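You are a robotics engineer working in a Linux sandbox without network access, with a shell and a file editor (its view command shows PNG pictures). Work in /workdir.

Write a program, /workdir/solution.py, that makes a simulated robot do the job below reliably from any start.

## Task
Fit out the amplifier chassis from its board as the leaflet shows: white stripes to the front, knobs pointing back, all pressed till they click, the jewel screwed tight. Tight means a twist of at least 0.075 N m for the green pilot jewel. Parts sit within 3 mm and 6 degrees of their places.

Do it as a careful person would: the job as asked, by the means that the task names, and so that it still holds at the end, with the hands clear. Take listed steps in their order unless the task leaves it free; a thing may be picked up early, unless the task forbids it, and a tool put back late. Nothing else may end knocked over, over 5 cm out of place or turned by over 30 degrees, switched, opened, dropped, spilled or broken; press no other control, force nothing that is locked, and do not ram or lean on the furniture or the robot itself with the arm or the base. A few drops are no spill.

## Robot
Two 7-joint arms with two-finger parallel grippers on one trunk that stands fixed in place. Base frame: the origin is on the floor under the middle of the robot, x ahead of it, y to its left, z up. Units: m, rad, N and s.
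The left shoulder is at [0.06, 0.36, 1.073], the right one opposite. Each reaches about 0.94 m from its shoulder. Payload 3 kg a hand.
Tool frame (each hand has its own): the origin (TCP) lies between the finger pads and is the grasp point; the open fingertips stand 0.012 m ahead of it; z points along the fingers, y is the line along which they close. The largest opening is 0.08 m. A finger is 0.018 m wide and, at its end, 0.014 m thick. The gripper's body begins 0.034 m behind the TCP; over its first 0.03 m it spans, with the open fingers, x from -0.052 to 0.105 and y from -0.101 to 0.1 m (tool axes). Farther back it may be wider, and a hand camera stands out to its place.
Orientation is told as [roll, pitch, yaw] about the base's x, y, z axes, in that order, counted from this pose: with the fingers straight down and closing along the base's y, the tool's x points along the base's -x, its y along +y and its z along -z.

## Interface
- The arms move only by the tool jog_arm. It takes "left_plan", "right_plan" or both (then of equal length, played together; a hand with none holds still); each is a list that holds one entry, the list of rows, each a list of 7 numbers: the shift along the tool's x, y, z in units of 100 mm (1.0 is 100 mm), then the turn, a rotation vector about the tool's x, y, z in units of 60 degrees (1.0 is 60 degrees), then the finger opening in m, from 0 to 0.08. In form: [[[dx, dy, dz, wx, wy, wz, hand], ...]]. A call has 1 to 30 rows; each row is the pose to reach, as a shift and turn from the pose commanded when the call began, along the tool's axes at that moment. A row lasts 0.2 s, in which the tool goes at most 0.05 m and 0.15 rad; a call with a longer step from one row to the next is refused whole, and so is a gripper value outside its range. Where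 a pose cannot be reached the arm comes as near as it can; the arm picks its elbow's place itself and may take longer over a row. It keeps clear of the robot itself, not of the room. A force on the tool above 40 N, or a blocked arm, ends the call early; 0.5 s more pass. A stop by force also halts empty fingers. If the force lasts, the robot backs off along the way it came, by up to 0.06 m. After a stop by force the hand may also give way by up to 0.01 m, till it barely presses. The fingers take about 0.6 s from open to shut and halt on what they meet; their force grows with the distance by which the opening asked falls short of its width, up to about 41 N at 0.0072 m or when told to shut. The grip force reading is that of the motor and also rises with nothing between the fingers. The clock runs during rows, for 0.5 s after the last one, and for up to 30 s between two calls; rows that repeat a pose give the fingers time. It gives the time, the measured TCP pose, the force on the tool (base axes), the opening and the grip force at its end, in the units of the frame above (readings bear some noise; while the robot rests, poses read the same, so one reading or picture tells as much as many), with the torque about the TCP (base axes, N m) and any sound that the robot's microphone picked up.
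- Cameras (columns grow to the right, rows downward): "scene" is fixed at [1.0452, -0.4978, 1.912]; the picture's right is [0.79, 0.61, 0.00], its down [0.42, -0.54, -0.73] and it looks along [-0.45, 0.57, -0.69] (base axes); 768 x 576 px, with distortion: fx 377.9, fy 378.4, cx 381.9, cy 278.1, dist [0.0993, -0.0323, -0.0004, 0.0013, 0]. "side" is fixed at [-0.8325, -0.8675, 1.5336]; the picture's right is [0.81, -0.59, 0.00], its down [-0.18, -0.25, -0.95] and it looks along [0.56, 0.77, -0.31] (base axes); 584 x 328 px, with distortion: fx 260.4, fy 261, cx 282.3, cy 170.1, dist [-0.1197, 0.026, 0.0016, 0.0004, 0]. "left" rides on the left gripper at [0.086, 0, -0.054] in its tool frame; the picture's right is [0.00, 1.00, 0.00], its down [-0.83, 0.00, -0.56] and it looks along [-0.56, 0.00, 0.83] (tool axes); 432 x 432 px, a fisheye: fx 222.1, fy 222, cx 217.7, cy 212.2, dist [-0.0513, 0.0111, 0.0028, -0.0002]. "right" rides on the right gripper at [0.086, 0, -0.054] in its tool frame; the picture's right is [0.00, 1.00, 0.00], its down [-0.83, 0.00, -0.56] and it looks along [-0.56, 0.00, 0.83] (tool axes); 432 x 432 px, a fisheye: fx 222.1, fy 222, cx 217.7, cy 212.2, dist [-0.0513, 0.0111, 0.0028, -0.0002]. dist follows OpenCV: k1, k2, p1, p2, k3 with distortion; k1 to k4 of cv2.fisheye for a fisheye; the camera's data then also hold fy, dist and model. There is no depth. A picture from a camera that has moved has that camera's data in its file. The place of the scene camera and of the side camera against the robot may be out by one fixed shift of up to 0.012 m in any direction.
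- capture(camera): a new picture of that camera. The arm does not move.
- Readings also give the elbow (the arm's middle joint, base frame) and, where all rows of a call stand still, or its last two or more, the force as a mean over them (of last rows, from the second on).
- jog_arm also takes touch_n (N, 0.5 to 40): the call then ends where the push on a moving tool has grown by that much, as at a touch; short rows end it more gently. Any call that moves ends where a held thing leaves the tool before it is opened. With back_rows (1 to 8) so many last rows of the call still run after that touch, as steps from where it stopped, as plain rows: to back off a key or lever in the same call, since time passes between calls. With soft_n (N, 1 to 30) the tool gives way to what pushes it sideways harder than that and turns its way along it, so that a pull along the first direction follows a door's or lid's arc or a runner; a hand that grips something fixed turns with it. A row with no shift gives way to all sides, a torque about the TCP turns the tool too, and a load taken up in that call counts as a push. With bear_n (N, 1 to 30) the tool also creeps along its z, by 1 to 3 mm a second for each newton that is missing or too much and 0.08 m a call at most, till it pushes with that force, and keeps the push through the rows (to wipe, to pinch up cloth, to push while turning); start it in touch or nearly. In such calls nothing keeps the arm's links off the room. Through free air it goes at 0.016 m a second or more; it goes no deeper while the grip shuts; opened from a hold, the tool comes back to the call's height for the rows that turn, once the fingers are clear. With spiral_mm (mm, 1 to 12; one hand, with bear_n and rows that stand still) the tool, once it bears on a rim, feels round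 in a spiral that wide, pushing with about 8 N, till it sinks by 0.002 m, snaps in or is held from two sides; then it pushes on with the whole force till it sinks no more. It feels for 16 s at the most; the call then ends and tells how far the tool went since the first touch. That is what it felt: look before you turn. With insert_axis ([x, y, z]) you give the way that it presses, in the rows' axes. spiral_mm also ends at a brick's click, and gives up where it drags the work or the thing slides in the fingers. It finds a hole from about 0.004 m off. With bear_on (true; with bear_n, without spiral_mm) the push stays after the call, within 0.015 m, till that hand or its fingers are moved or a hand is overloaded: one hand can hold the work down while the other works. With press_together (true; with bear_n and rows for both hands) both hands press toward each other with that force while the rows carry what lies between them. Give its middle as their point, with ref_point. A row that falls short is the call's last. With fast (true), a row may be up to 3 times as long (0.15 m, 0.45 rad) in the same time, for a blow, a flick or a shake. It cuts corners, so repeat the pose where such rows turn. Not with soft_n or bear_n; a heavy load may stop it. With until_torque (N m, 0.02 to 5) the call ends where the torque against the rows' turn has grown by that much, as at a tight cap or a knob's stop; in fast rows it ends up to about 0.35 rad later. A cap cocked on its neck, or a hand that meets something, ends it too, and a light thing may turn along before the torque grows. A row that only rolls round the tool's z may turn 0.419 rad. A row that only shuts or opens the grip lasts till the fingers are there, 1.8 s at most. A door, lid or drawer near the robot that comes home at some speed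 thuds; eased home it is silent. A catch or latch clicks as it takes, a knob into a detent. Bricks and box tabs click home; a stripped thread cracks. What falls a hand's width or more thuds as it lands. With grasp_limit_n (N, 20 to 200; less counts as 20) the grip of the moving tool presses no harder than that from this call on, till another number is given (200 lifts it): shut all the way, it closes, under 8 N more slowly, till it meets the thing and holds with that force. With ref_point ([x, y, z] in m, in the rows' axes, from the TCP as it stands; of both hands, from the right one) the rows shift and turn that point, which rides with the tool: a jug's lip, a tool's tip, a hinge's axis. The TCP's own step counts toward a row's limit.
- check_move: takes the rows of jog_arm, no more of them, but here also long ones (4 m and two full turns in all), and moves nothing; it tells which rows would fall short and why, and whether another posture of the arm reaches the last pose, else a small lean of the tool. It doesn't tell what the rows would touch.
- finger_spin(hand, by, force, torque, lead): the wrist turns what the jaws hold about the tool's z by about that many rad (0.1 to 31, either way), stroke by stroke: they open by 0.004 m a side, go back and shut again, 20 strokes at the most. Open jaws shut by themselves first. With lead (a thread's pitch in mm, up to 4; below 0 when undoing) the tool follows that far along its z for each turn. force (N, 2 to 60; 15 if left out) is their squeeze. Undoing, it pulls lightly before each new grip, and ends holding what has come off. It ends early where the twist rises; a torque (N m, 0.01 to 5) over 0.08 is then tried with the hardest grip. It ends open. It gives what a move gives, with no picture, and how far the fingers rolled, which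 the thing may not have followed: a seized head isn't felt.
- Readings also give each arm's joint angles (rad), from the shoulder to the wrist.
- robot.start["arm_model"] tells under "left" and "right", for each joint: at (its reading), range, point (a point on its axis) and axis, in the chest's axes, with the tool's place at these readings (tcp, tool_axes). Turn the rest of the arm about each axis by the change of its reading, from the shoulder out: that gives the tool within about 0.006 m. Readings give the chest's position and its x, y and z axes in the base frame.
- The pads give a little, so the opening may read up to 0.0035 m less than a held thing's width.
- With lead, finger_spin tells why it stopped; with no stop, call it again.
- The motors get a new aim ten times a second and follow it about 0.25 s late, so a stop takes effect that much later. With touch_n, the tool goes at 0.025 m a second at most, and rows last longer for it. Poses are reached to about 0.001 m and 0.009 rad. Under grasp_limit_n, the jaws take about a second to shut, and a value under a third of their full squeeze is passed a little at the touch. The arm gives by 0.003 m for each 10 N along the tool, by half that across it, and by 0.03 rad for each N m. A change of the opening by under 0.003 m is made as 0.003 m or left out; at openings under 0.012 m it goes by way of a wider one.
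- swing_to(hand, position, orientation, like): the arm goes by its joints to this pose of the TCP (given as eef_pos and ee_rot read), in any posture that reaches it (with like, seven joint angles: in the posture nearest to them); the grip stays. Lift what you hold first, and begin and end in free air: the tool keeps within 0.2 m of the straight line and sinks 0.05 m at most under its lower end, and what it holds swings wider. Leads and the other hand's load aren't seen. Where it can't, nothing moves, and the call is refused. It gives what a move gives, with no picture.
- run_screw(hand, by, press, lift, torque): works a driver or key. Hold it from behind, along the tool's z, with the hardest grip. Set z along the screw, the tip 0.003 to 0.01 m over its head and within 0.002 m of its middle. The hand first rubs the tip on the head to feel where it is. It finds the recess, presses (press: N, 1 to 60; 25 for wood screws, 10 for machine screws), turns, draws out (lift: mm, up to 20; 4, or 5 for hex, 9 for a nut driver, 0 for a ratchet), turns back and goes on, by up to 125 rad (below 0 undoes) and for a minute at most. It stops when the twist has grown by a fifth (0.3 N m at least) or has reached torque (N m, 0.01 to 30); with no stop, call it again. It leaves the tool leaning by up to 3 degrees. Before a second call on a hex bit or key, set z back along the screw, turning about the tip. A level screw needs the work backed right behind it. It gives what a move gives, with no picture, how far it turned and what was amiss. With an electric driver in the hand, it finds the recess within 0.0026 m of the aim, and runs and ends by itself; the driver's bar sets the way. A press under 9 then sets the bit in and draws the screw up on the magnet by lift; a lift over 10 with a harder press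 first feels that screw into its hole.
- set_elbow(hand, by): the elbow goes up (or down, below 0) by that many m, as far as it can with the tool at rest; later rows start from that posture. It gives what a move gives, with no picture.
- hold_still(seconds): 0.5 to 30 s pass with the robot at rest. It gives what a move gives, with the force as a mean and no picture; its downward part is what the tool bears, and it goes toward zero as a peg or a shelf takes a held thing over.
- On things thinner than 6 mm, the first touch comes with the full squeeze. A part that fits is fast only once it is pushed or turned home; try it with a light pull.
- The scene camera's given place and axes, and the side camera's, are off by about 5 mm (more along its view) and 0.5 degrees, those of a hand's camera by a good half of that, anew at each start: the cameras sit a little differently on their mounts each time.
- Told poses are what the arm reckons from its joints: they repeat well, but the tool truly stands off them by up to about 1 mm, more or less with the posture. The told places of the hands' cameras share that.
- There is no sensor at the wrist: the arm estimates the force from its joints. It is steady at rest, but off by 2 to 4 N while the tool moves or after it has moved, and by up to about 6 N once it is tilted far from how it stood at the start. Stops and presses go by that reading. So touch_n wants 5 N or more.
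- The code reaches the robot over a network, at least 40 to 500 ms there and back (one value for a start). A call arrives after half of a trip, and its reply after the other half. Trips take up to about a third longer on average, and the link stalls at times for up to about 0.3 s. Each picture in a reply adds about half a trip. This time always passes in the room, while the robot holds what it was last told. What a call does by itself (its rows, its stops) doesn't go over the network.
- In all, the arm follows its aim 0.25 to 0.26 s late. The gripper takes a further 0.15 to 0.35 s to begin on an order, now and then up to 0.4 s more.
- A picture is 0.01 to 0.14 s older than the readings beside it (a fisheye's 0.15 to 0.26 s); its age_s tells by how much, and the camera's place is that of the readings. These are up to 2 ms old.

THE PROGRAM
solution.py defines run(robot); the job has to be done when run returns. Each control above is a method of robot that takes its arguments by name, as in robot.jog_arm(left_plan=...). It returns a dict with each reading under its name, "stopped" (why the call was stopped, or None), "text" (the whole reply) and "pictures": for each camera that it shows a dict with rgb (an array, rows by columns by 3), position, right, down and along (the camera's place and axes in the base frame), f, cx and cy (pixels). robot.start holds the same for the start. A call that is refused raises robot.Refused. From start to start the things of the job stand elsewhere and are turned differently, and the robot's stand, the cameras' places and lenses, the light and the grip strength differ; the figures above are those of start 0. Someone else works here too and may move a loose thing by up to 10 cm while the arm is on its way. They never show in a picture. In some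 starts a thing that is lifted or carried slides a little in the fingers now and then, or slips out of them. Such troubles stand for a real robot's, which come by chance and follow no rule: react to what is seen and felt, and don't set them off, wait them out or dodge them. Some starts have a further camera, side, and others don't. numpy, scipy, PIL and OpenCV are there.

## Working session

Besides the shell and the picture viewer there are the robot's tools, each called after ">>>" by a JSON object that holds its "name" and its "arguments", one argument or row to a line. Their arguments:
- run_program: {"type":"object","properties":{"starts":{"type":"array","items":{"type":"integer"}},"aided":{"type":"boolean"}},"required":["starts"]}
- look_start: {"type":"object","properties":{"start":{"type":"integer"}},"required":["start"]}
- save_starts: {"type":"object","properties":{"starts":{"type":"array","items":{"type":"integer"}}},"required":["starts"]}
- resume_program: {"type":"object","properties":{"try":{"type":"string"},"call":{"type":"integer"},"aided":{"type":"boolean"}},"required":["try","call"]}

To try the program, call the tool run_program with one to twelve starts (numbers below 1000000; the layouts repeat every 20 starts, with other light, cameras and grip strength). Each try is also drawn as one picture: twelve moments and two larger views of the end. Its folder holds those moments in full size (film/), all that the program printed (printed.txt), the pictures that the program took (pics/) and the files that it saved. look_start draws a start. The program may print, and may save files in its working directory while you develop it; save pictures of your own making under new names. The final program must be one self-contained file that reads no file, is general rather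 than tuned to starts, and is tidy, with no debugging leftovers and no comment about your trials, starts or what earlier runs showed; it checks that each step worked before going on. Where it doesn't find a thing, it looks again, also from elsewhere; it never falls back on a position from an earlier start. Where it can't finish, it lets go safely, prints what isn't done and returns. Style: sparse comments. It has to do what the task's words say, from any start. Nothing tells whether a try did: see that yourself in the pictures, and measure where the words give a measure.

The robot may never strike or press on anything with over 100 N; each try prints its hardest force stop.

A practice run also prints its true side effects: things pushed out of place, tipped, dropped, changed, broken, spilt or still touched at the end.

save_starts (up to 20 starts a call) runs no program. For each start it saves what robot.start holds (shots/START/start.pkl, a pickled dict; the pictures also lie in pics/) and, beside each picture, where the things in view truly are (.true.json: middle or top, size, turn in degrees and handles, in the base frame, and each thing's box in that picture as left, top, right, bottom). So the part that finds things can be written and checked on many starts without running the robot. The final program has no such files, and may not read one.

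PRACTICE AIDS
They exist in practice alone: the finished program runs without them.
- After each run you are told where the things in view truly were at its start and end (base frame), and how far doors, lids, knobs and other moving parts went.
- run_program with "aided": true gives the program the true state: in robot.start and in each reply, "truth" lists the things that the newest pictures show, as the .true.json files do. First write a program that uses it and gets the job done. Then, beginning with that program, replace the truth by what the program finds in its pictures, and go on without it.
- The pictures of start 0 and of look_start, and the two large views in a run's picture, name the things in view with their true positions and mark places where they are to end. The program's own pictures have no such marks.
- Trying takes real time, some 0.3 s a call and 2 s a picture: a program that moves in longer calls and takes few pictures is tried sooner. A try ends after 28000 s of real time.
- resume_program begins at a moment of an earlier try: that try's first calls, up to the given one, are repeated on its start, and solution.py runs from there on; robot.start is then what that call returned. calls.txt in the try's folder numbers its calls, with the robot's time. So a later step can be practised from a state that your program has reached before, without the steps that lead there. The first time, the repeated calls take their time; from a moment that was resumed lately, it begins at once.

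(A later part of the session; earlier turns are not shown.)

```bash
cd /workdir/dev; wc -l p*.py; python3 mock.py "(5,(0.86,0.27,0.925),(0,1,0))" 2>&1 | tail -22 | head -12;  python3 mock.py "(13,(0.70,-0.28,0.909),(0.3,1,0))" 2>&1 | tail -9; grep -n -A14 "stand_up" /tmp/mock/log.txt | cut -c1-170
```

```text
  263 p1_model.py
  112 p2_arm.py
  199 p3_camera.py
  222 p4_parts.py
  190 p5_scene.py
  460 p6_job.py
 1446 total
  78.4 >>    snap knob 0.0 1.0
  96.8 >>    snap knob 0.0 1.0
 109.8 >> the power valve slipped out of the fingers; trying again
 114.6 stand_up !! power valve [860. 270. 925.] [0.0, 1.0, 0.0]
 114.6 >> there is no room to take the fallen power valve; not done: power valve, power valve, rectifier, filter can, preamp valve, preamp valve, prea
 117.0 >> 585 rows 2 clicked
 232.8 >>    snap preamp valve 0.0 1.0
 243.8 >> the shield slipped out of the fingers; trying again
 260.4 >>    snap shield 75.0 1.0
 279.6 >>    snap shield 35.0 1.0
 286.0 stand_up !! shield [ 700. -280.  909.] [0.29, 0.96, 0.0]
 333.6 >> the grip missed the shield; trying again
 343.0 stand_up !! shield [697.  45. 943.] [0.0, -0.21, 0.98]
 393.0 >>    snap shield 14.9 0.9992
 401.8 >> 2009 rows 12 clicked
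322: 286.0 stand_up !! shield [ 700. -280.  909.] [0.29, 0.96, 0.0]
323- 291.0   . r {} [ 705.1 -294.   940.2] [0.0, 0.0, 0.0] 0.041  
324- 291.0   take shield #61 [ 708.4 -253.7  910.8][-95 -54   0] (no truth)
325- 291.4     . r {} [ 706.1 -281.9  931.3] [0.0, 0.0, 0.0] 0.041  
326- 293.2     . r {'touch_n': 7} [ 708.4 -253.7  910.8] [0.0, 0.0, 0.0] 0.041  
327- 293.4     . r {} [ 708.4 -253.7  910.8] [0.0, 0.0, 0.0] 0.028  
328- 294.2     . r {} [ 708.4 -253.7  922.8] [0.0, 0.0, 0.0] 0.028  
329- 295.2   . r {} [ 708.4 -253.7  962.8] [0.0, 0.0, 0.0] 0.028  
330- 295.2   inspect #62 (0s) tilt -144.0 grip 27.6 (no truth)
331- 298.2   . r {} [ 606.2   -1.8 1169.9] [0.0, 0.0, 0.0] 0.028  
332- 298.2   hand_over 
333- 303.0     . l {} [ 601.4   70.  1149.5] [0.0, 0.0, 0.0] 0.053000000000000005  
334- 306.2     . l {'touch_n': 8} [ 601.4   -0.  1149.5] [0.0, 0.0, 0.0] 0.053000000000000005  
335- 306.4     . l {} [ 601.4   -0.  1149.5] [0.0, 0.0, 0.0] 0.028  
336- 306.6     . r {} [ 606.2   -1.8 1169.9] [0.0, 0.0, 0.0] 0.053000000000000005  
--
369: 343.0 stand_up !! shield [697.  45. 943.] [0.0, -0.21, 0.98]
370- 346.8   . l {} [ 693.    36.9 1030. ] [0.0, 0.0, 0.0] 0.041  
371- 346.8   take shield #67 [697.   37.1 980.2][-58   2   4] (no truth)
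372- 347.2     . l {} [ 694.2   36.9 1015.1] [0.0, 0.0, 0.0] 0.041  
373- 349.0     . l {'touch_n': 7} [697.   37.1 980.2] [0.0, 0.0, 0.0] 0.041  
374- 349.2     . l {} [697.   37.1 980.2] [0.0, 0.0, 0.0] 0.028  
375- 350.0     . l {} [697.   37.1 992.2] [0.0, 0.0, 0.0] 0.028  
376- 351.0   . l {} [ 697.    37.1 1032.2] [0.0, 0.0, 0.0] 0.028  
377- 351.0   inspect #68 (0s) tilt 12.4 grip 38.0 (no truth)
378- 352.6   . l {} [ 598.5   -0.  1181. ] [0.0, 0.0, 0.0] 0.028  
379- 352.6   hand_over 
380- 357.4     . r {} [ 599.7  -70.  1151. ] [0.0, 0.0, 0.0] 0.053000000000000005  
381- 360.6     . r {'touch_n': 8} [ 599.7   -0.  1151. ] [0.0, 0.0, 0.0] 0.053000000000000005  
382- 360.8     . r {} [ 599.7   -0.  1151. ] [0.0, 0.0, 0.0] 0.028  
383- 361.0     . l {} [ 598.5   -0.  1181. ] [0.0, 0.0, 0.0] 0.053000000000000005  
```

>>> {"name": "run_program", "arguments": {
  "starts": [12],
  "aided": true
}}

```text
start 12: the program ran to its end; ended at 824 s after 360 calls; force stops 1, the hardest at 41 N; side effects: none; picture: runs/019_start12/film.png
truly, at the start (base frame, m): blue filter can middle [0.75, 0.365, 0.934], turned -65.0 degrees; brown-based rectifier valve middle [0.75, 0.29, 0.937], turned -120.0 degrees; tall power valve middle [0.825, 0.29, 0.947], turned -75.0 degrees; tall power valve middle [0.825, 0.365, 0.947], turned -110.0 degrees; small preamp valve middle [0.825, -0.172, 0.924], turned -90.0 degrees; small preamp valve middle [0.825, -0.227, 0.924], turned -90.0 degrees; small preamp valve middle [0.825, -0.282, 0.924], turned -90.0 degrees; valve shield middle [0.75, -0.172, 0.926], turned -90.0 degrees; valve shield middle [0.75, -0.227, 0.926], turned -90.0 degrees; valve shield middle [0.75, -0.282, 0.926], turned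 -90.0 degrees; oxblood pointer knob middle [0.68, 0.29, 0.904], turned -50.0 degrees; oxblood pointer knob middle [0.68, 0.365, 0.904], turned -115.0 degrees; green pilot jewel middle [0.68, -0.225, 0.903], turned -90.0 degrees; amplifier chassis middle [0.763, 0.05, 0.954], turned -90.0 degrees; amplifier kit board middle [0.755, 0.05, 0.894], turned -90.0 degrees
truly, at the end (base frame, m): blue filter can middle [0.747, 0.195, 0.982], turned -91.0 degrees; brown-based rectifier valve middle [0.747, 0.125, 0.985], turned -90.0 degrees; tall power valve middle [0.816, 0.09, 0.995], turned -88.0 degrees; tall power valve middle [0.816, 0.02, 0.995], turned -89.0 degrees; valve shield middle [0.747, 0.025, 0.976], turned -102.0 degrees; valve shield middle [0.747, -0.03, 0.976], turned -11.0 degrees; valve shield middle [0.747, -0.085, 0.976], turned -60.0 degrees; oxblood pointer knob middle [0.697, 0.0, 0.954], turned -93.0 degrees; oxblood pointer knob middle [0.697, -0.06, 0.954], turned -90.0 degrees; green pilot jewel middle [0.697, 0.16, 0.955], turned -136.0 degrees; amplifier chassis middle [0.763, 0.05, 0.954], turned -90.0 degrees; amplifier kit board middle [0.755, 0.05, 0.894], turned -90.0 degrees; flux cleaner spray trigger middle [0.955, -0.389, 1.06], turned to -0.0 degrees (shut 0.0, open 20.0); amplifier leaflet middle [0.75, 0.643, 1.013], turned -87.0 degrees; pedal enclosure middle [0.925, -0.24, 0.895], turned -180.0 degrees
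truly, parts that move: flux cleaner spray trigger turns from 0 (shut) to 20 (open) degrees: -0 at the start, -0 to -0 on the way, -0 at the end; cell tester test button slides from 0 (shut) to 4 (open) mm: -0 at the start, -0 to -0 on the way, -0 at the end; tester bay spring contact slides from 0 (shut) to 5 (open) mm: -0 at the start, -0 to -0 on the way, -0 at the end; power supply voltage selector turns from 0 (shut) to 270 (open) degrees: 0 at the start, 0 to 0 on the way, 0 at the end
 678.9 >> the shield did not enter its place; trying again
 680.9 put_back !!
 747.2 . r {'touch_n': 30} [748.7  26.  997.2] [-8.8, -3.7, 3.6] 0.0273 heard: snap stopped in row 14 (right hand): the force on the tool passed its l
```

```bash
cd /workdir; sed -e 's/stopped in row \([0-9]*\) ([a-z]* hand): the force on the tool changed by as much.*/T\1/; s/the [a-z]* tool went since the first touch://' runs/019_start12/log.txt | grep -v "look_round\|fingers rolled: 1.571" | cut -c1-150
```

```text
   3.0   place_leaflet #2 (1s) [734. 644. 877.][3]
   3.0 find_chassis #2 (4s) chassis [764.  52. 940.] 0.00 truth [764.5  50.  943. ] 0.0 leaflet [734. 644. 877.]
  33.5 calibrate #8 (0s) chassis [765.2  49.9 941.5] -0.25 truth [764.5  50.  943. ] 0.0
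  40.1 . l {'touch_n': 6} [696.8  39.7 955.6] [0.4, 1.4, 1.5] 0.0 T8
  41.6 calibrate #8 (0s) chassis [765.2  49.9 943.6] -0.25 truth [764.5  50.  943. ] 0.0
  41.6 place_leaflet #8 (1s) [734. 644. 877.][3]
  53.8 search ['jewel', 'knob', 'knob', 'power valve', 'power valve', 'rectifier', 'filter can', 'preamp valve', 'preamp valve', 'preamp valve', 'shie
  53.8   found filter can [750.9 365.2 909.6] [0.0, 0.0, 1.0] err [0.9 0.2 0.6] truth yaw 25 tilt 0
  53.8   found power valve [826.6 365.  909.6] [0.0, 0.0, 1.0] err [ 1.6 -0.   0.1] truth yaw -20 tilt 0
  53.8   found power valve [826.6 289.3 909.6] [0.0, 0.0, 1.0] err [ 1.6 -0.7  0.1] truth yaw 15 tilt 0
  53.8   found rectifier [751.3 289.6 909.6] [0.0, 0.0, 1.0] err [ 1.3 -0.4  0.1] truth yaw -30 tilt 0
  53.8   found knob [681.7 289.5 895.6] [0.0, 0.0, 1.0] err [ 1.7 -0.5  0.6] truth yaw 40 tilt 0
  53.8   found knob [681.7 364.4 895.6] [0.0, 0.0, 1.0] err [ 1.7 -0.6  0.6] truth yaw -25 tilt 0
  53.8 search #11 (4s) missing ['jewel', 'preamp valve', 'preamp valve', 'preamp valve', 'shield', 'shield', 'shield']
  74.4 search ['jewel', 'preamp valve', 'preamp valve', 'preamp valve', 'shield', 'shield', 'shield']
  74.4   found shield [ 749.8 -171.8  895.6] [0.0, 0.0, 1.0] err [-0.2  0.2  0.6] truth yaw 0 tilt 0
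  74.4   found shield [ 749.7 -281.5  895.6] [0.0, 0.0, 1.0] err [-0.3  0.5  0.6] truth yaw 0 tilt 0
  74.4   found shield [ 749.8 -226.8  895.6] [0.0, 0.0, 1.0] err [-0.2  0.2  0.6] truth yaw 0 tilt 0
  74.4   found jewel [ 679.9 -224.3  895.6] [0.0, 0.0, 1.0] err [-0.1  0.7  1.1] truth yaw 0 tilt 0
  74.4   found preamp valve [ 825.3 -172.2  905.6] [0.0, 0.0, 1.0] err [ 0.3 -0.2  0.1] truth yaw 0 tilt 0
  74.4   found preamp valve [ 824.9 -227.3  905.6] [0.0, 0.0, 1.0] err [-0.1 -0.3  0.1] truth yaw 0 tilt 0
  74.4   found preamp valve [ 824.5 -282.   905.6] [0.0, 0.0, 1.0] err [-0.5 -0.   0.1] truth yaw 0 tilt 0
  74.4 search #14 (2s) missing []
  74.4 plan #14 (1s) jewel [ 679.9 -224.3  895.6] right take/put/tilt/turn [ 20. -40.  15. 300.] rest [697.2  45.2 943.6] mark 0 0.00
  80.0 take jewel #15 [ 680.2 -224.4  910.6][20 15  0] err [0.2 0.6 1.1] truth yaw 0 tilt 0
  86.4 set_down 
  90.5     inspect #16 (0s) tilt 15.0 grip 15.0 err [ 0.2 -0.7  1.1] truth yaw -60 tilt 1
  92.1   bring #16 (0s) home [696.6  45.6 958.6][-40  15   0] chassis [765.2  49.9 943.6] -0.25 truth [764.5  50.  943. ] 0.0
  93.8   . r {'touch_n': 6} [697.   45.2 958.8] [-0.5, -0.1, 0.5] 0.0195 T4
  96.8 plan #16 (0s) jewel [697.6  44.7 943.6] left take/put/tilt/turn [-40. -25.   0.  15.] rest None mark 0 0.00
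 108.3 take jewel #17 [697.7  45.1 958.6][-40   0   0] err [0.7 0.1 1.1] truth yaw -60 tilt 0
 119.9   inspect #18 (0s) tilt -0.0 grip 15.0 err [ 0.9 -0.4  0.2] truth yaw -46 tilt 0
 122.8 bring #18 (0s) home [697.4 160.4 964.6][-25   0   0] chassis [765.4  49.9 943.6] -0.24 truth [764.5  50.  943. ] 0.0
 124.5 . l {'touch_n': 6} [697.  159.4 963.9] [0.5, 0.6, 0.8] 0.0191 T4
 273.5 . l {'by': 1.5707963267948966, 'force': 15, 'torque': 0.1} [696.6 159.8 961.2] [0.5, 0.4, 0.5] 0.032 fingers rolled: 1.1 strokes: 3 stopped: th
 290.3 . l {'by': 0.5, 'force': 25, 'torque': 0.13} [697.3 159.7 961.3] [-0.4, 1.2, 0.5] 0.032 fingers rolled: 0.035 strokes: 2 stopped: the twist at 
 304.9 . l {'by': 0.5, 'force': 25, 'torque': 0.13} [697.2 159.7 961.5] [0.5, 1.1, 1.5] 0.0324 fingers rolled: 0.035 strokes: 2 stopped: the twist at 
 307.4 confirm #19 (0s) jewel err [0.9 0.2 0.1] truth yaw -46 tilt 0
 307.4 >> fitted the jewel
 307.4 plan #19 (0s) knob [681.8 289.5 895.6] left take/put/tilt/turn [-20. -60.  20.  -0.] rest None mark 40 0.63
 312.0 take knob #20 [680.4 290.  912.1][-20  20   0] err [0.4 0.  0.6] truth yaw 40 tilt 0 est 39.8 w 0.80
 322.8   inspect #21 (0s) tilt 31.4 grip 18.4 err [ 0.4 -0.7 -1.6] truth yaw 0 tilt 0
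 325.8 bring #21 (0s) home [695.5   3.  964. ][-60  31   0] chassis [765.4  49.9 943.6] -0.24 truth [764.5  50.  943. ] 0.0
 327.8 . l {'touch_n': 6} [695.2   2.8 969. ] [-0.4, 0.8, 2.3] 0.0207 T6
 332.6 . l {'touch_n': 30} [696.3   1.4 960. ] [-1.4, -0.5, 3.9] 0.0211 heard: snap T20
 336.8 confirm #22 (0s) knob err [0.2 0.2 0.6] truth yaw -3 tilt 0
 336.8 >> fitted the knob
 336.8 plan #22 (0s) knob [681.8 364.5 895.6] left take/put/tilt/turn [ 4. 30. 10. -0.] rest None mark -26 0.61
 344.7 take knob #23 [681.1 364.8 912.1][ 4 10  0] err [ 1.1 -0.2  0.6] truth yaw -25 tilt 0 est -25.3 w 0.85
 357.6   inspect #24 (0s) tilt 13.3 grip 19.2 err [ 4.5  2.2 -2.4] truth yaw 0 tilt 0
 361.8 bring #24 (0s) home [692.2 -62.5 964.8][29 13  0] chassis [765.4  49.9 943.6] -0.24 truth [764.5  50.  943. ] 0.0
 363.6 . l {'touch_n': 6} [692.2 -62.1 973.4] [0.9, 1.0, 0.5] 0.0207 T5
 371.7 . l {'bear_n': 30, 'spiral_mm': 4} [696.7 -60.2 961.2] [-1.9, 1.8, 2.0] 0.0207  [0.0048, 0.0018, -0.0126] heard: snap stopped in row 3 (left ha
 375.9 confirm #25 (0s) knob err [-0.1  0.2  0.6] truth yaw 0 tilt 0
 375.9 >> fitted the knob
 375.9 plan #25 (0s) power valve [826.7 289.3 909.6] left take/put/tilt/turn [-52. -65.  15.  -0.] rest None mark 13 0.71
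 382.0 take power valve #26 [826.5 289.3 979.6][-52  15   0] err [ 1.5 -0.7  0.1] truth yaw 15 tilt 0 est 13.5 w 0.71
 394.8   inspect #27 (0s) tilt 15.0 grip 72.6 err [ 0.8 -1.4 -2.8] truth yaw 1 tilt 0
 396.5 bring #27 (0s) home [ 816.2   89.6 1030.2][-65  15   0] chassis [765.5  49.8 943.6] -0.24 truth [764.5  50.  943. ] 0.0
 398.6 . l {'touch_n': 6} [ 816.2   89.5 1033.8] [1.2, -0.1, 0.9] 0.0293 T6
 403.6 . l {'touch_n': 30} [ 815.9   88.6 1027.1] [0.7, -0.4, 4.2] 0.0293 heard: snap T21
 408.0 confirm #28 (0s) power valve err [ 0.2 -0.4  0.1] truth yaw 2 tilt 0
 408.0 >> fitted the power valve
 408.0 plan #28 (0s) power valve [826.8 364.9 909.6] left take/put/tilt/turn [ 71.  85.   0. 355.] rest [826.8 289.2 909.6] mark -19 0.64
 416.2 take power valve #29 [826.2 364.4 979.6][71  0  0] err [ 1.2 -0.6  0.1] truth yaw -20 tilt 0 est -18.8 w 0.64
 424.3 set_down 
 428.0     inspect #30 (0s) tilt -0.0 grip 70.0 err [ 0.3 -1.7  0.5] truth yaw -7 tilt 1
 432.0   bring #30 (0s) home [826.8 289.6 979.6][85  0  0] chassis [765.5  49.8 943.6] -0.24
 434.7   . l {'touch_n': 6} [826.5 290.2 979.3] [0.5, 0.8, 1.7] 0.0316 T8
 445.9 plan #33 (1s) power valve [826.5 289.8 909.6] left take/put/tilt/turn [-66. -60.  25.  -0.] rest None mark -6 0.91
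 448.8 take power valve #34 [826.4 290.8 979.6][-66  25   0] err [ 1.4 -0.2  0.1] truth yaw -7 tilt 0 est -6.3 w 0.91
 462.8   inspect #35 (0s) tilt 25.0 grip 70.0 err [ 0.1 -1.1  0. ] truth yaw 0 tilt 1
 465.8 bring #35 (0s) home [ 815.8   20.2 1027.6][-60  25   0] chassis [765.7  49.9 943.6] -0.23 truth [764.5  50.  943. ] 0.0
 467.8 . l {'touch_n': 6} [ 815.4   20.  1033.7] [0.9, 1.3, 0.5] 0.0304 T6
 472.9 . l {'touch_n': 30} [ 816.    19.4 1027.5] [1.2, 1.7, 4.4] 0.0304 heard: snap T22
 478.6 confirm #36 (0s) power valve err [ 0.1 -0.3  0.1] truth yaw 1 tilt 1
 478.6 >> fitted the power valve
 478.6 plan #36 (0s) rectifier [751.7 289.7 909.6] left take/put/tilt/turn [-18.  10.   0.  -0.] rest None mark -28 0.63
 485.5 take rectifier #37 [751.3 289.7 959.6][-18   0   0] err [ 1.3 -0.3  0.1] truth yaw -30 tilt 0 est -29.9 w 1.38
 499.4   inspect #38 (0s) tilt -0.0 grip 50.0 err [ 1.1 -0.1  0.4] truth yaw 0 tilt 1
 502.4 bring #38 (0s) home [ 748.2  125.  1007.6][11  0  0] chassis [765.6  49.8 943.6] -0.19 truth [764.5  50.  943. ] 0.0
 504.3 . l {'touch_n': 6} [ 748.2  125.  1013.6] [1.5, 0.7, 0.0] 0.0285 T6
 509.0 . l {'touch_n': 30} [ 748.8  125.1 1007.6] [0.6, 0.8, 2.7] 0.0285 heard: snap T20
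 513.3 confirm #39 (0s) rectifier err [ 0.8 -0.1  0.1] truth yaw 0 tilt 0
 513.3 >> fitted the rectifier
 513.3 plan #39 (0s) filter can [750.9 365.1 909.6] left take/put/tilt/turn [56. 30.  0. -0.] rest None mark 26 0.74
 518.5 take filter can #40 [750.7 365.1 959.6][56  0  0] err [0.7 0.1 0.6] truth yaw 25 tilt 0 est 26.3 w 1.18
 529.8   inspect #41 (0s) tilt -0.0 grip 50.0 err [ 1.4 -0.3  1.1] truth yaw -2 tilt 0
 531.6 bring #41 (0s) home [ 747.7  195.  1007.6][30  0  0] chassis [765.4  50.  943.6] -0.18 truth [764.5  50.  943. ] 0.0
 533.7 . l {'touch_n': 6} [ 748.1  194.9 1009.3] [0.1, 0.8, 1.7] 0.0343 T6
 537.2 . l {'touch_n': 30} [ 748.1  195.3 1008.1] [-0.3, 1.1, 0.9] 0.0343 heard: snap T14
 540.1 confirm #42 (0s) filter can err [0.8 0.  0.6] truth yaw -1 tilt 0
 540.1 >> fitted the filter can
 540.1 plan #42 (0s) preamp valve [ 825.7 -172.   905.6] right take/put/tilt/turn [ 50.  40.   5. 350.] rest None mark 0 0.00
 549.7 take preamp valve #43 [ 825.4 -172.1  937.6][50  5  0] err [ 0.4 -0.1  0.1] truth yaw 0 tilt 0
 560.9   inspect #44 (0s) tilt 5.0 grip 32.0 err [-0.9 -0.6  0.9] truth yaw -10 tilt 0
 562.6 bring #44 (0s) home [747.9  25.7 988.6][40  5  0] chassis [765.3  50.1 943.6] -0.18 truth [764.5  50.  943. ] 0.0
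 564.1 . r {'touch_n': 6} [747.5  25.6 997.1] [-0.5, -0.1, 0.7] 0.0203 T3
 566.9 . r {'touch_n': 14} [747.2  25.2 993.5] [-0.7, 0.3, 1.8] 0.0203 T10
 571.1 . r {'touch_n': 30} [747.4  25.2 989. ] [-3.9, -0.8, 3.3] 0.0203 heard: snap T17
 575.6 confirm #45 (0s) preamp valve err [0.2 0.1 0.1] truth yaw -11 tilt 0
 575.6 >> fitted the preamp valve
 575.6 plan #45 (0s) preamp valve [ 825.3 -227.   905.6] right take/put/tilt/turn [-30.  30.   0.  60.] rest None mark 0 0.00
 579.7 take preamp valve #46 [ 825.1 -226.9  937.6][-30   0   0] err [0.1 0.1 0.1] truth yaw 0 tilt 0
 590.8   inspect #47 (0s) tilt -0.0 grip 32.0 err [-0.   0.2  0.5] truth yaw 59 tilt 0
 592.6 bring #47 (0s) home [747.  -29.9 988.6][30  0  0] chassis [765.3  50.1 943.6] -0.19 truth [764.5  50.  943. ] 0.0
 594.2 . r {'touch_n': 6} [747.4 -29.8 994.8] [-1.3, 0.5, 0.8] 0.0199 T4
 597.0 . r {'touch_n': 14} [747.3 -29.8 988.6] [-0.9, 0.6, -4.9] 0.0203 heard: snap T11
 602.8 confirm #48 (0s) preamp valve err [0.1 0.2 0.1] truth yaw 59 tilt 0
 602.8 >> fitted the preamp valve
 602.8 plan #48 (0s) preamp valve [ 825.  -281.7  905.6] right take/put/tilt/turn [ 0. -0.  0. -0.] rest None mark 0 0.00
 607.9 take preamp valve #49 [ 825.1 -282.   937.6][0 0 0] err [0.1 0.  0.1] truth yaw 0 tilt 0
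 619.9   inspect #50 (0s) tilt -0.0 grip 32.0 err [-0.3  0.1  0.5] truth yaw -1 tilt 1
 621.7 bring #50 (0s) home [747.9 -85.  988.6][0 0 0] chassis [765.5  50.  943.6] -0.21 truth [764.5  50.  943. ] 0.0
 623.5 . r {'touch_n': 6} [747.4 -84.7 995.4] [-1.2, -0.3, 1.5] 0.0203 T5
 626.3 . r {'touch_n': 14} [747.2 -84.8 992.7] [-0.7, -0.6, 1.1] 0.0203 T10
 630.5 . r {'touch_n': 30} [747.5 -84.9 989.1] [-3.6, -0.7, 2.3] 0.0203 heard: snap T17
 635.0 confirm #51 (0s) preamp valve err [0.  0.  0.1] truth yaw -1 tilt 0
 635.0 >> fitted the preamp valve
 635.0 plan #51 (0s) shield [ 750.3 -171.7  895.6] right take/put/tilt/turn [ 50.  35.   5. 345.] rest None mark 0 0.00
 638.5 take shield #52 [ 750.3 -171.6  947.6][50  5  0] err [0.3 0.4 0.6] truth yaw 0 tilt 0
 651.9   inspect #53 (0s) tilt 5.0 grip 52.0 err [0.5 0.8 0.5] truth yaw -9 tilt 0
 654.9 bring #53 (0s) home [746.6  24.5 997.6][35  5  0] chassis [765.4  50.  943.6] -0.21 truth [764.5  50.  943. ] 0.0
 658.9 . r {'touch_n': 6} [ 745.7   25.  1007.9] [-0.5, -0.6, 0.2] 0.0277 T16
 661.3 . r {'touch_n': 14} [ 745.7   25.1 1007.8] [-0.4, 0.8, 0.5] 0.0277 T8
 678.9 . r {'bear_n': 30, 'spiral_mm': 4} [ 748.1   22.1 1007.1] [-3.6, -0.7, 7.4] 0.0273  [0.0025, -0.0024, -0.0008] 
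 678.9 >> the shield did not enter its place; trying again
 680.9 put_back !!
 700.6 check #56 (0s) strayed [('shield', 'err [0.8 1.1 0.6] truth yaw 5 tilt 0')]
 700.6 search ['shield']
 700.6   found shield [ 749.6 -172.   895.6] [0.0, 0.0, 1.0] err [-0.4  0.   0.6] truth yaw 5 tilt 0
 700.6 search #56 (1s) missing []
 700.6 plan #56 (0s) shield [ 749.6 -172.   895.6] right take/put/tilt/turn [ 50.  35.   5. 345.] rest None mark 0 0.00
 706.5 take shield #57 [ 749.7 -171.9  947.6][50  5  0] err [-0.3  0.1  0.6] truth yaw 5 tilt 0
 718.6   inspect #58 (0s) tilt 5.0 grip 52.0 err [ 0.2 -0.3  1.2] truth yaw -10 tilt 0
 721.6 bring #58 (0s) home [746.8  24.7 997.6][35  5  0] chassis [765.3  49.9 943.6] -0.22 truth [764.5  50.  943. ] 0.0
 723.3 . r {'touch_n': 6} [ 747.1   24.9 1050.2] [0.1, -0.5, -0.5] 0.0273 T5
 743.7 . r {'bear_n': 8, 'spiral_mm': 4} [748.8  26.4 998.8] [-8.0, -7.3, 9.1] 0.0273  [0.0021, 0.0017, -0.0005] 
 747.2 . r {'touch_n': 30} [748.7  26.  997.2] [-8.8, -3.7, 3.6] 0.0273 heard: snap stopped in row 14 (right hand): the force on the tool passed its l
 751.5 confirm #59 (0s) shield err [ 0.2 -0.   0.6] truth yaw -12 tilt 0
 751.5 >> fitted the shield
 751.5 plan #59 (0s) shield [ 750.  -226.8  895.6] right take/put/tilt/turn [-40.  35.   0.  75.] rest None mark 0 0.00
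 755.6 take shield #60 [ 749.8 -227.   947.6][-40   0   0] err [-0.2 -0.   0.6] truth yaw 0 tilt 0
 767.1   inspect #61 (0s) tilt -0.0 grip 52.0 err [-0.  -0.6  0.6] truth yaw 76 tilt 0
 768.8 bring #61 (0s) home [746.9 -30.2 997.6][35  0  0] chassis [765.5  49.9 943.6] -0.22 truth [764.5  50.  943. ] 0.0
 772.8 . r {'touch_n': 6} [ 746.9  -29.5 1007.8] [-0.5, -0.4, -0.2] 0.0277 T15
 775.3 . r {'touch_n': 14} [ 746.8  -29.4 1007.8] [-0.2, -0.5, -0.3] 0.0277 T9
 783.8 . r {'bear_n': 30, 'spiral_mm': 4} [746.6 -30.4 997.6] [-7.6, -0.8, 2.2] 0.0277  [0.0, -0.001, -0.0102] heard: snap stopped in row 3 (right han
 788.6 confirm #62 (0s) shield err [ 0.1 -0.1  0.6] truth yaw 79 tilt 0
 788.6 >> fitted the shield
 788.6 plan #62 (0s) shield [ 750.1 -281.5  895.6] right take/put/tilt/turn [ 0. 30.  0. 30.] rest None mark 0 0.00
 793.9 take shield #63 [ 750.  -281.7  947.6][0 0 0] err [0.  0.3 0.6] truth yaw 0 tilt 0
 806.0   inspect #64 (0s) tilt -0.0 grip 52.0 err [-0.1 -0.2  1. ] truth yaw 30 tilt 0
 807.8 bring #64 (0s) home [747.2 -85.  997.6][30  0  0] chassis [765.6  49.9 943.6] -0.23 truth [764.5  50.  943. ] 0.0
 811.9 . r {'touch_n': 6} [747.3 -84.8 999. ] [-0.9, 0.4, 0.5] 0.0285 T16
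 815.9 . r {'touch_n': 30} [747.8 -84.5 997.7] [-2.1, -0.3, 1.7] 0.0285 heard: snap T16
 819.9 confirm #65 (0s) shield err [ 0.1 -0.1  0.6] truth yaw 30 tilt 0
 819.9 >> fitted the shield
```

```bash
cd /workdir; ls; ls dev runs; wc -l dev/*.py; cat dev/build.sh; cat dev/p1_model.py
```

```text
__pycache__
dev
pics
runs
shots
solution.py
start0
tab.py
dev:
aided_job.py
aided_job_v1.py
base.py
build.sh
ed.py
exp.py
exp_tail.py
geo.py
h.py
mock.py
mont.py
old
p1_model.py
p2_arm.py
p3_camera.py
p4_parts.py
p5_scene.py
p6_job.py
spy.py

runs:
002_start0
003_start0
004_start0
005_start0
006_start0
007_start0
008_start0
009_start0
010_start0
011_start0
012_start1
012_start2
012_start3
012_start4
013_start10
013_start11
013_start12
013_start13
013_start14
013_start15
013_start16
013_start5
013_start6
013_start7
013_start8
013_start9
014_start12
015_start12
016_start12
017_start12
018_start12
018_start7
019_start12
   213 dev/aided_job.py
   179 dev/aided_job_v1.py
    84 dev/base.py
     8 dev/ed.py
    17 dev/exp.py
    10 dev/exp_tail.py
    43 dev/geo.py
    48 dev/h.py
    59 dev/mock.py
    23 dev/mont.py
   263 dev/p1_model.py
   112 dev/p2_arm.py
   199 dev/p3_camera.py
   222 dev/p4_parts.py
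   190 dev/p5_scene.py
   460 dev/p6_job.py
    84 dev/spy.py
  2214 total
#!/bin/bash
# build.sh [extra files...]  -> /workdir/solution.py
cd /workdir/dev; cat p1_model.py p3_camera.py p4_parts.py p2_arm.py p5_scene.py p6_job.py "$@" > ../solution.py; python3 -m py_compile ../solution.py && wc -l ../solution.py
"""Fits out the valve amplifier chassis from its kit board, in the leaflet's order."""
import copy
from contextlib import suppress
from dataclasses import dataclass, field
from functools import cache, cached_property
from itertools import product

import cv2
import numpy as np
from scipy.optimize import least_squares
from scipy.spatial.transform import Rotation

rad = np.radians
UP = np.array([0.0, 0.0, 1.0])


class Trouble(Exception):
    """A step cannot be finished."""


class Setback(Trouble):
    """A try failed, and another may work."""


# ---------------------------------------------------------------- the kit

@dataclass(frozen=True)
class Kind:
    """A kind of part. Heights count from its seat, the face that it stands on."""
    name: str
    radius: float
    height: float
    grip: float        # height of the TCP
    pins: float        # how far it reaches below its seat
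    cup: float         # height of its cup on the board
    travel: float      # from the rim of its place to fully home
    keyed: bool

    @property
    def opening(self):
        return 2 * self.radius + 0.013

    @property
    def squat(self):
        return self.height < 2 * self.radius


JEWEL = Kind('jewel', 0.0105, 0.017, 0.015, 0.0, 0.0, 0.004, False)
KNOB = Kind('knob', 0.011, 0.018, 0.0165, 0.0, 0.0, 0.012, True)
POWER = Kind('power valve', 0.016, 0.088, 0.070, 0.013, 0.014, 0.0125, True)
RECTIFIER = Kind('rectifier', 0.016, 0.068, 0.050, 0.013, 0.014, 0.0125, True)
CAN = Kind('filter can', 0.017, 0.063, 0.050, 0.013, 0.014, 0.0125, True)
PREAMP = Kind('preamp valve', 0.0105, 0.045, 0.032, 0.008, 0.010, 0.007, False)
SHIELD = Kind('shield', 0.014, 0.062, 0.052, 0.0, 0.0, 0.010, False)

# Chassis frame: origin mid deck, x to the back, y to the left. Rectangles are (middle, half size).
DECK = (0.0875, 0.18)
BOARD = ((-0.01, 0.0), (0.115, 0.36))
BOARD_LEVEL, BENCH_LEVEL = -0.048, -0.063
STRIP = -0.049
PILOT = (-0.068, 0.11)
SHAFTS = [(-0.068, -0.05), (-0.068, -0.11)]
OCTALS = [(0.0505, 0.04), (0.0505, -0.03), (-0.018, 0.075), (-0.018, 0.145)]
NOVALS = [(-0.018, -0.025), (-0.018, -0.08), (-0.018, -0.135)]
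OCTAL_TOP, NOVAL_TOP = 0.014, 0.012
TRANSFORMERS = [((0.052, 0.132), (0.027, 0.046), 0.070), ((0.054, -0.125), (0.024, 0.040), 0.056)]
LETTERING = ([((-0.069, y), (0.008, 0.013)) for y in (-0.002, 0.022, 0.046, 0.07, 0.142)]
             + [((-0.084, y), (0.005, 0.016)) for _, y in SHAFTS] + [((-0.042, y), (0.005, 0.019)) for _, y in NOVALS])
LEAFLET = (0.15, 0.42, 0.263)
THREAD_PITCH, THREAD_TURNS = 0.001, 3

# The leaflet's steps: kind, place on the deck, height of the seat over the deck.
STEPS = ([(JEWEL, PILOT, 0.006)] + [(KNOB, p, 0.002) for p in SHAFTS]
         + [(POWER, p, OCTAL_TOP) for p in OCTALS[:2]]
         + [(RECTIFIER, OCTALS[2], OCTAL_TOP), (CAN, OCTALS[3], OCTAL_TOP)]
         + [(PREAMP, p, NOVAL_TOP + 0.001) for p in NOVALS] + [(SHIELD, p, 0.002) for p in NOVALS])


@dataclass(eq=False)
class Part:
    kind: Kind
    seat: np.ndarray = None
    axis: np.ndarray = None
    known: bool = False
    fitted: bool = False
    readings: list = field(default_factory=list)       # of its mark: (turn, weight)

    def put(self, seat, axis=UP):
        self.seat, self.axis, self.known, self.readings = seat, axis, True, []

    @property
    def upright(self):
        return self.axis[2] > 0.99

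    @property
    def middle(self):
        return self.seat + self.axis * self.kind.height / 2

    def mark(self):
        """(turn, weight); at turn 0 a stripe is to the robot and a pointer away from it."""
        if not any(weight for _, weight in self.readings):
            return 0.0, 0.0
        turns, weights = np.array(self.readings).T
        agreeing = (np.abs(wrap(turns - turns[:, None])) < rad(10)) * weights
        weights = agreeing[agreeing.sum(1).argmax()]
        return np.angle(weights @ np.exp(1j * turns)), weights.sum()


# ---------------------------------------------------------------- geometry

@dataclass
class Frame:
    origin: np.ndarray
    yaw: float

    def at(self, xy, z=0.0):
        return self.world(np.array([xy[0], xy[1], z]))

    def world(self, points):
        return self.origin + points @ yawed(self.yaw).T

    def local(self, points):
        return (points - self.origin) @ yawed(self.yaw)


def yawed(angle):
    c, s = np.cos(angle), np.sin(angle)
    return np.array([[c, -s, 0], [s, c, 0], [0, 0, 1.0]])


def wrap(angle):
    return (angle + np.pi) % (2 * np.pi) - np.pi


def unit(v):
    return v / (np.linalg.norm(v, axis=-1, keepdims=True) + 1e-12)


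def apart(a, b):
    return np.linalg.norm((a - b)[..., :2], axis=-1)


def within(points, centre, radius):
    return apart(points[..., :2], np.array(centre[:2])) < radius


def inside(points, centre, half):
    return (np.abs(points[..., :2] - centre) < half).all(-1)


def lattice(*axes):
    return np.stack(np.meshgrid(*axes, indexing='ij'), -1)


def plan_grid(half_x, half_y, pitch):
    return lattice(*(np.arange(-round(h / pitch), round(h / pitch) + 1) * pitch for h in (half_x, half_y)), [0.0])[:, :, 0]


def box_shell(x, y, z, pitch=0.008):
    grid = lattice(*(np.linspace(a, b, int(np.ceil(abs(b - a) / pitch)) + 1) for a, b in (x, y, z)))
    inner = np.zeros(grid.shape[:3], bool)
    inner[1:-1, 1:-1, 1:-1] = True
    return grid[~inner]


def ring(axis, angles):
    """Directions round the axis; on an upright one, 0 is to the back."""
    across = unit(np.cross(axis, [1.0, 1e-6, 0]))
    return np.outer(np.cos(angles), np.cross(across, axis)) + np.outer(np.sin(angles), across)


def outline(kind, seat, axis, extra=0.0):
    heights = np.linspace(-kind.pins - extra, kind.height + extra, 9)
    return (seat + heights[:, None, None] * axis + (kind.radius + extra) * ring(axis, rad(np.arange(0, 360, 30)))).reshape(-1, 3)


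# ---------------------------------------------------------------- the hand
# A pose is [x, y, z, yaw, tilt, roll]. Tilt leans the fingers toward the yaw; roll lifts one end of the hand.

FINGERS_DOWN = np.diag([-1.0, 1.0, -1.0])
PALM = np.vstack([
    box_shell((-0.021, 0.021), (-0.102, 0.102), (-0.034, -0.05)),
    box_shell((-0.026, 0.026), (-0.102, 0.102), (-0.065, -0.13), 0.018),
    box_shell((-0.052, -0.028), (-0.017, 0.017), (-0.046, -0.087), 0.012),
    box_shell((0.074, 0.112), (-0.013, 0.013), (-0.048, -0.09), 0.013),
    box_shell((0.03, 0.074), (-0.005, 0.005), (-0.07, -0.09), 0.015),
    box_shell((-0.045, 0.045), (-0.045, 0.045), (-0.11, -0.24), 0.03)])
FINGER = [box_shell((-0.009, 0.009), (0, 0.015), (0.012, -0.006), 0.006),
          box_shell((-0.0105, 0.0105), (0.005, 0.027), (-0.018, -0.034), 0.008)]


def pose_at(position, yaw=0.0, tilt=0.0, roll=0.0):
    return np.array([*position, yaw, tilt, roll])


def shifted(pose, by):
    return pose + np.r_[by, 0, 0, 0]


def tool_axes(poses):
    angles = poses.reshape(-1, 6)[:, [4, 5, 3]] * [-1, 1, 1]
    return (Rotation.from_euler('yxz', angles).as_matrix() @ FINGERS_DOWN).reshape(*poses.shape[:-1], 3, 3)


def backed(poses, by):
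    """The poses drawn back along the fingers."""
    return np.concatenate([poses[..., :3] - by * tool_axes(poses)[..., 2], poses[..., 3:]], -1)


def placed(poses, shape):
    return poses[..., None, :3] + shape @ np.swapaxes(tool_axes(poses), -1, -2)


def fingers(opening, boxes=FINGER):
    return [(box + [0, opening / 2, 0]) * [1, side, 1] for box in boxes for side in (1, -1)]


def in_the_way(opening):
    """The pieces of the hand that its own camera sees."""
    finger = [box_shell((-0.010, 0.010), (-0.001, 0.016), (0.013, -0.008), 1),
              box_shell((-0.0115, 0.0115), (0.003, 0.029), (-0.008, -0.036), 1)]
    return fingers(opening, finger) + [box_shell(x, (y, y + 0.026), z, 0.02) for y in np.arange(-0.104, 0.1, 0.026)
                                       for x, z in (((-0.021, 0.023), (-0.033, -0.05)), ((0.02, 0.03), (-0.036, -0.13)))]


@dataclass
class Load:
    """A part in a hand, with its seat and axis in the tool's frame."""
    part: Part
    seat: np.ndarray
    axis: np.ndarray

    @classmethod
    def held_at(cls, pose, part, seat, axis):
        return cls(part, (seat - pose[:3]) @ tool_axes(pose), axis @ tool_axes(pose))

    @property
    def grip(self):
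        return -self.seat @ self.axis

    @property
    def tilt(self):
        """The hand's tilt that has the part upright."""
        return np.arctan2(-self.axis[0], -self.axis[2])

    def at(self, pose):
        return pose[:3] + tool_axes(pose) @ self.seat, tool_axes(pose) @ self.axis

    def correct(self, seen):
        """Follows a picture as far as it shows more than its own scatter."""
        half, leans = self.part.kind.height / 2, abs(seen.tilt - self.tilt) > rad(3)
        middle = self.seat + half * self.axis
        slid = (seen.seat + half * seen.axis - middle) * [1, 0, 1]
        if leans:
            self.axis = unit(seen.axis * [1, 0, 1])
        along = (slid @ self.axis) * self.axis
        for shift, least in ((along, 0.0), (slid - along, 0.5)):
            middle = middle + shift * (1 if leans or np.linalg.norm(shift) > 0.0025 else least)
        self.seat = middle - half * self.axis

    def pose_for(self, seat, yaw):
        pose = pose_at(seat, yaw, self.tilt)
        return shifted(pose, -tool_axes(pose) @ self.seat)
```

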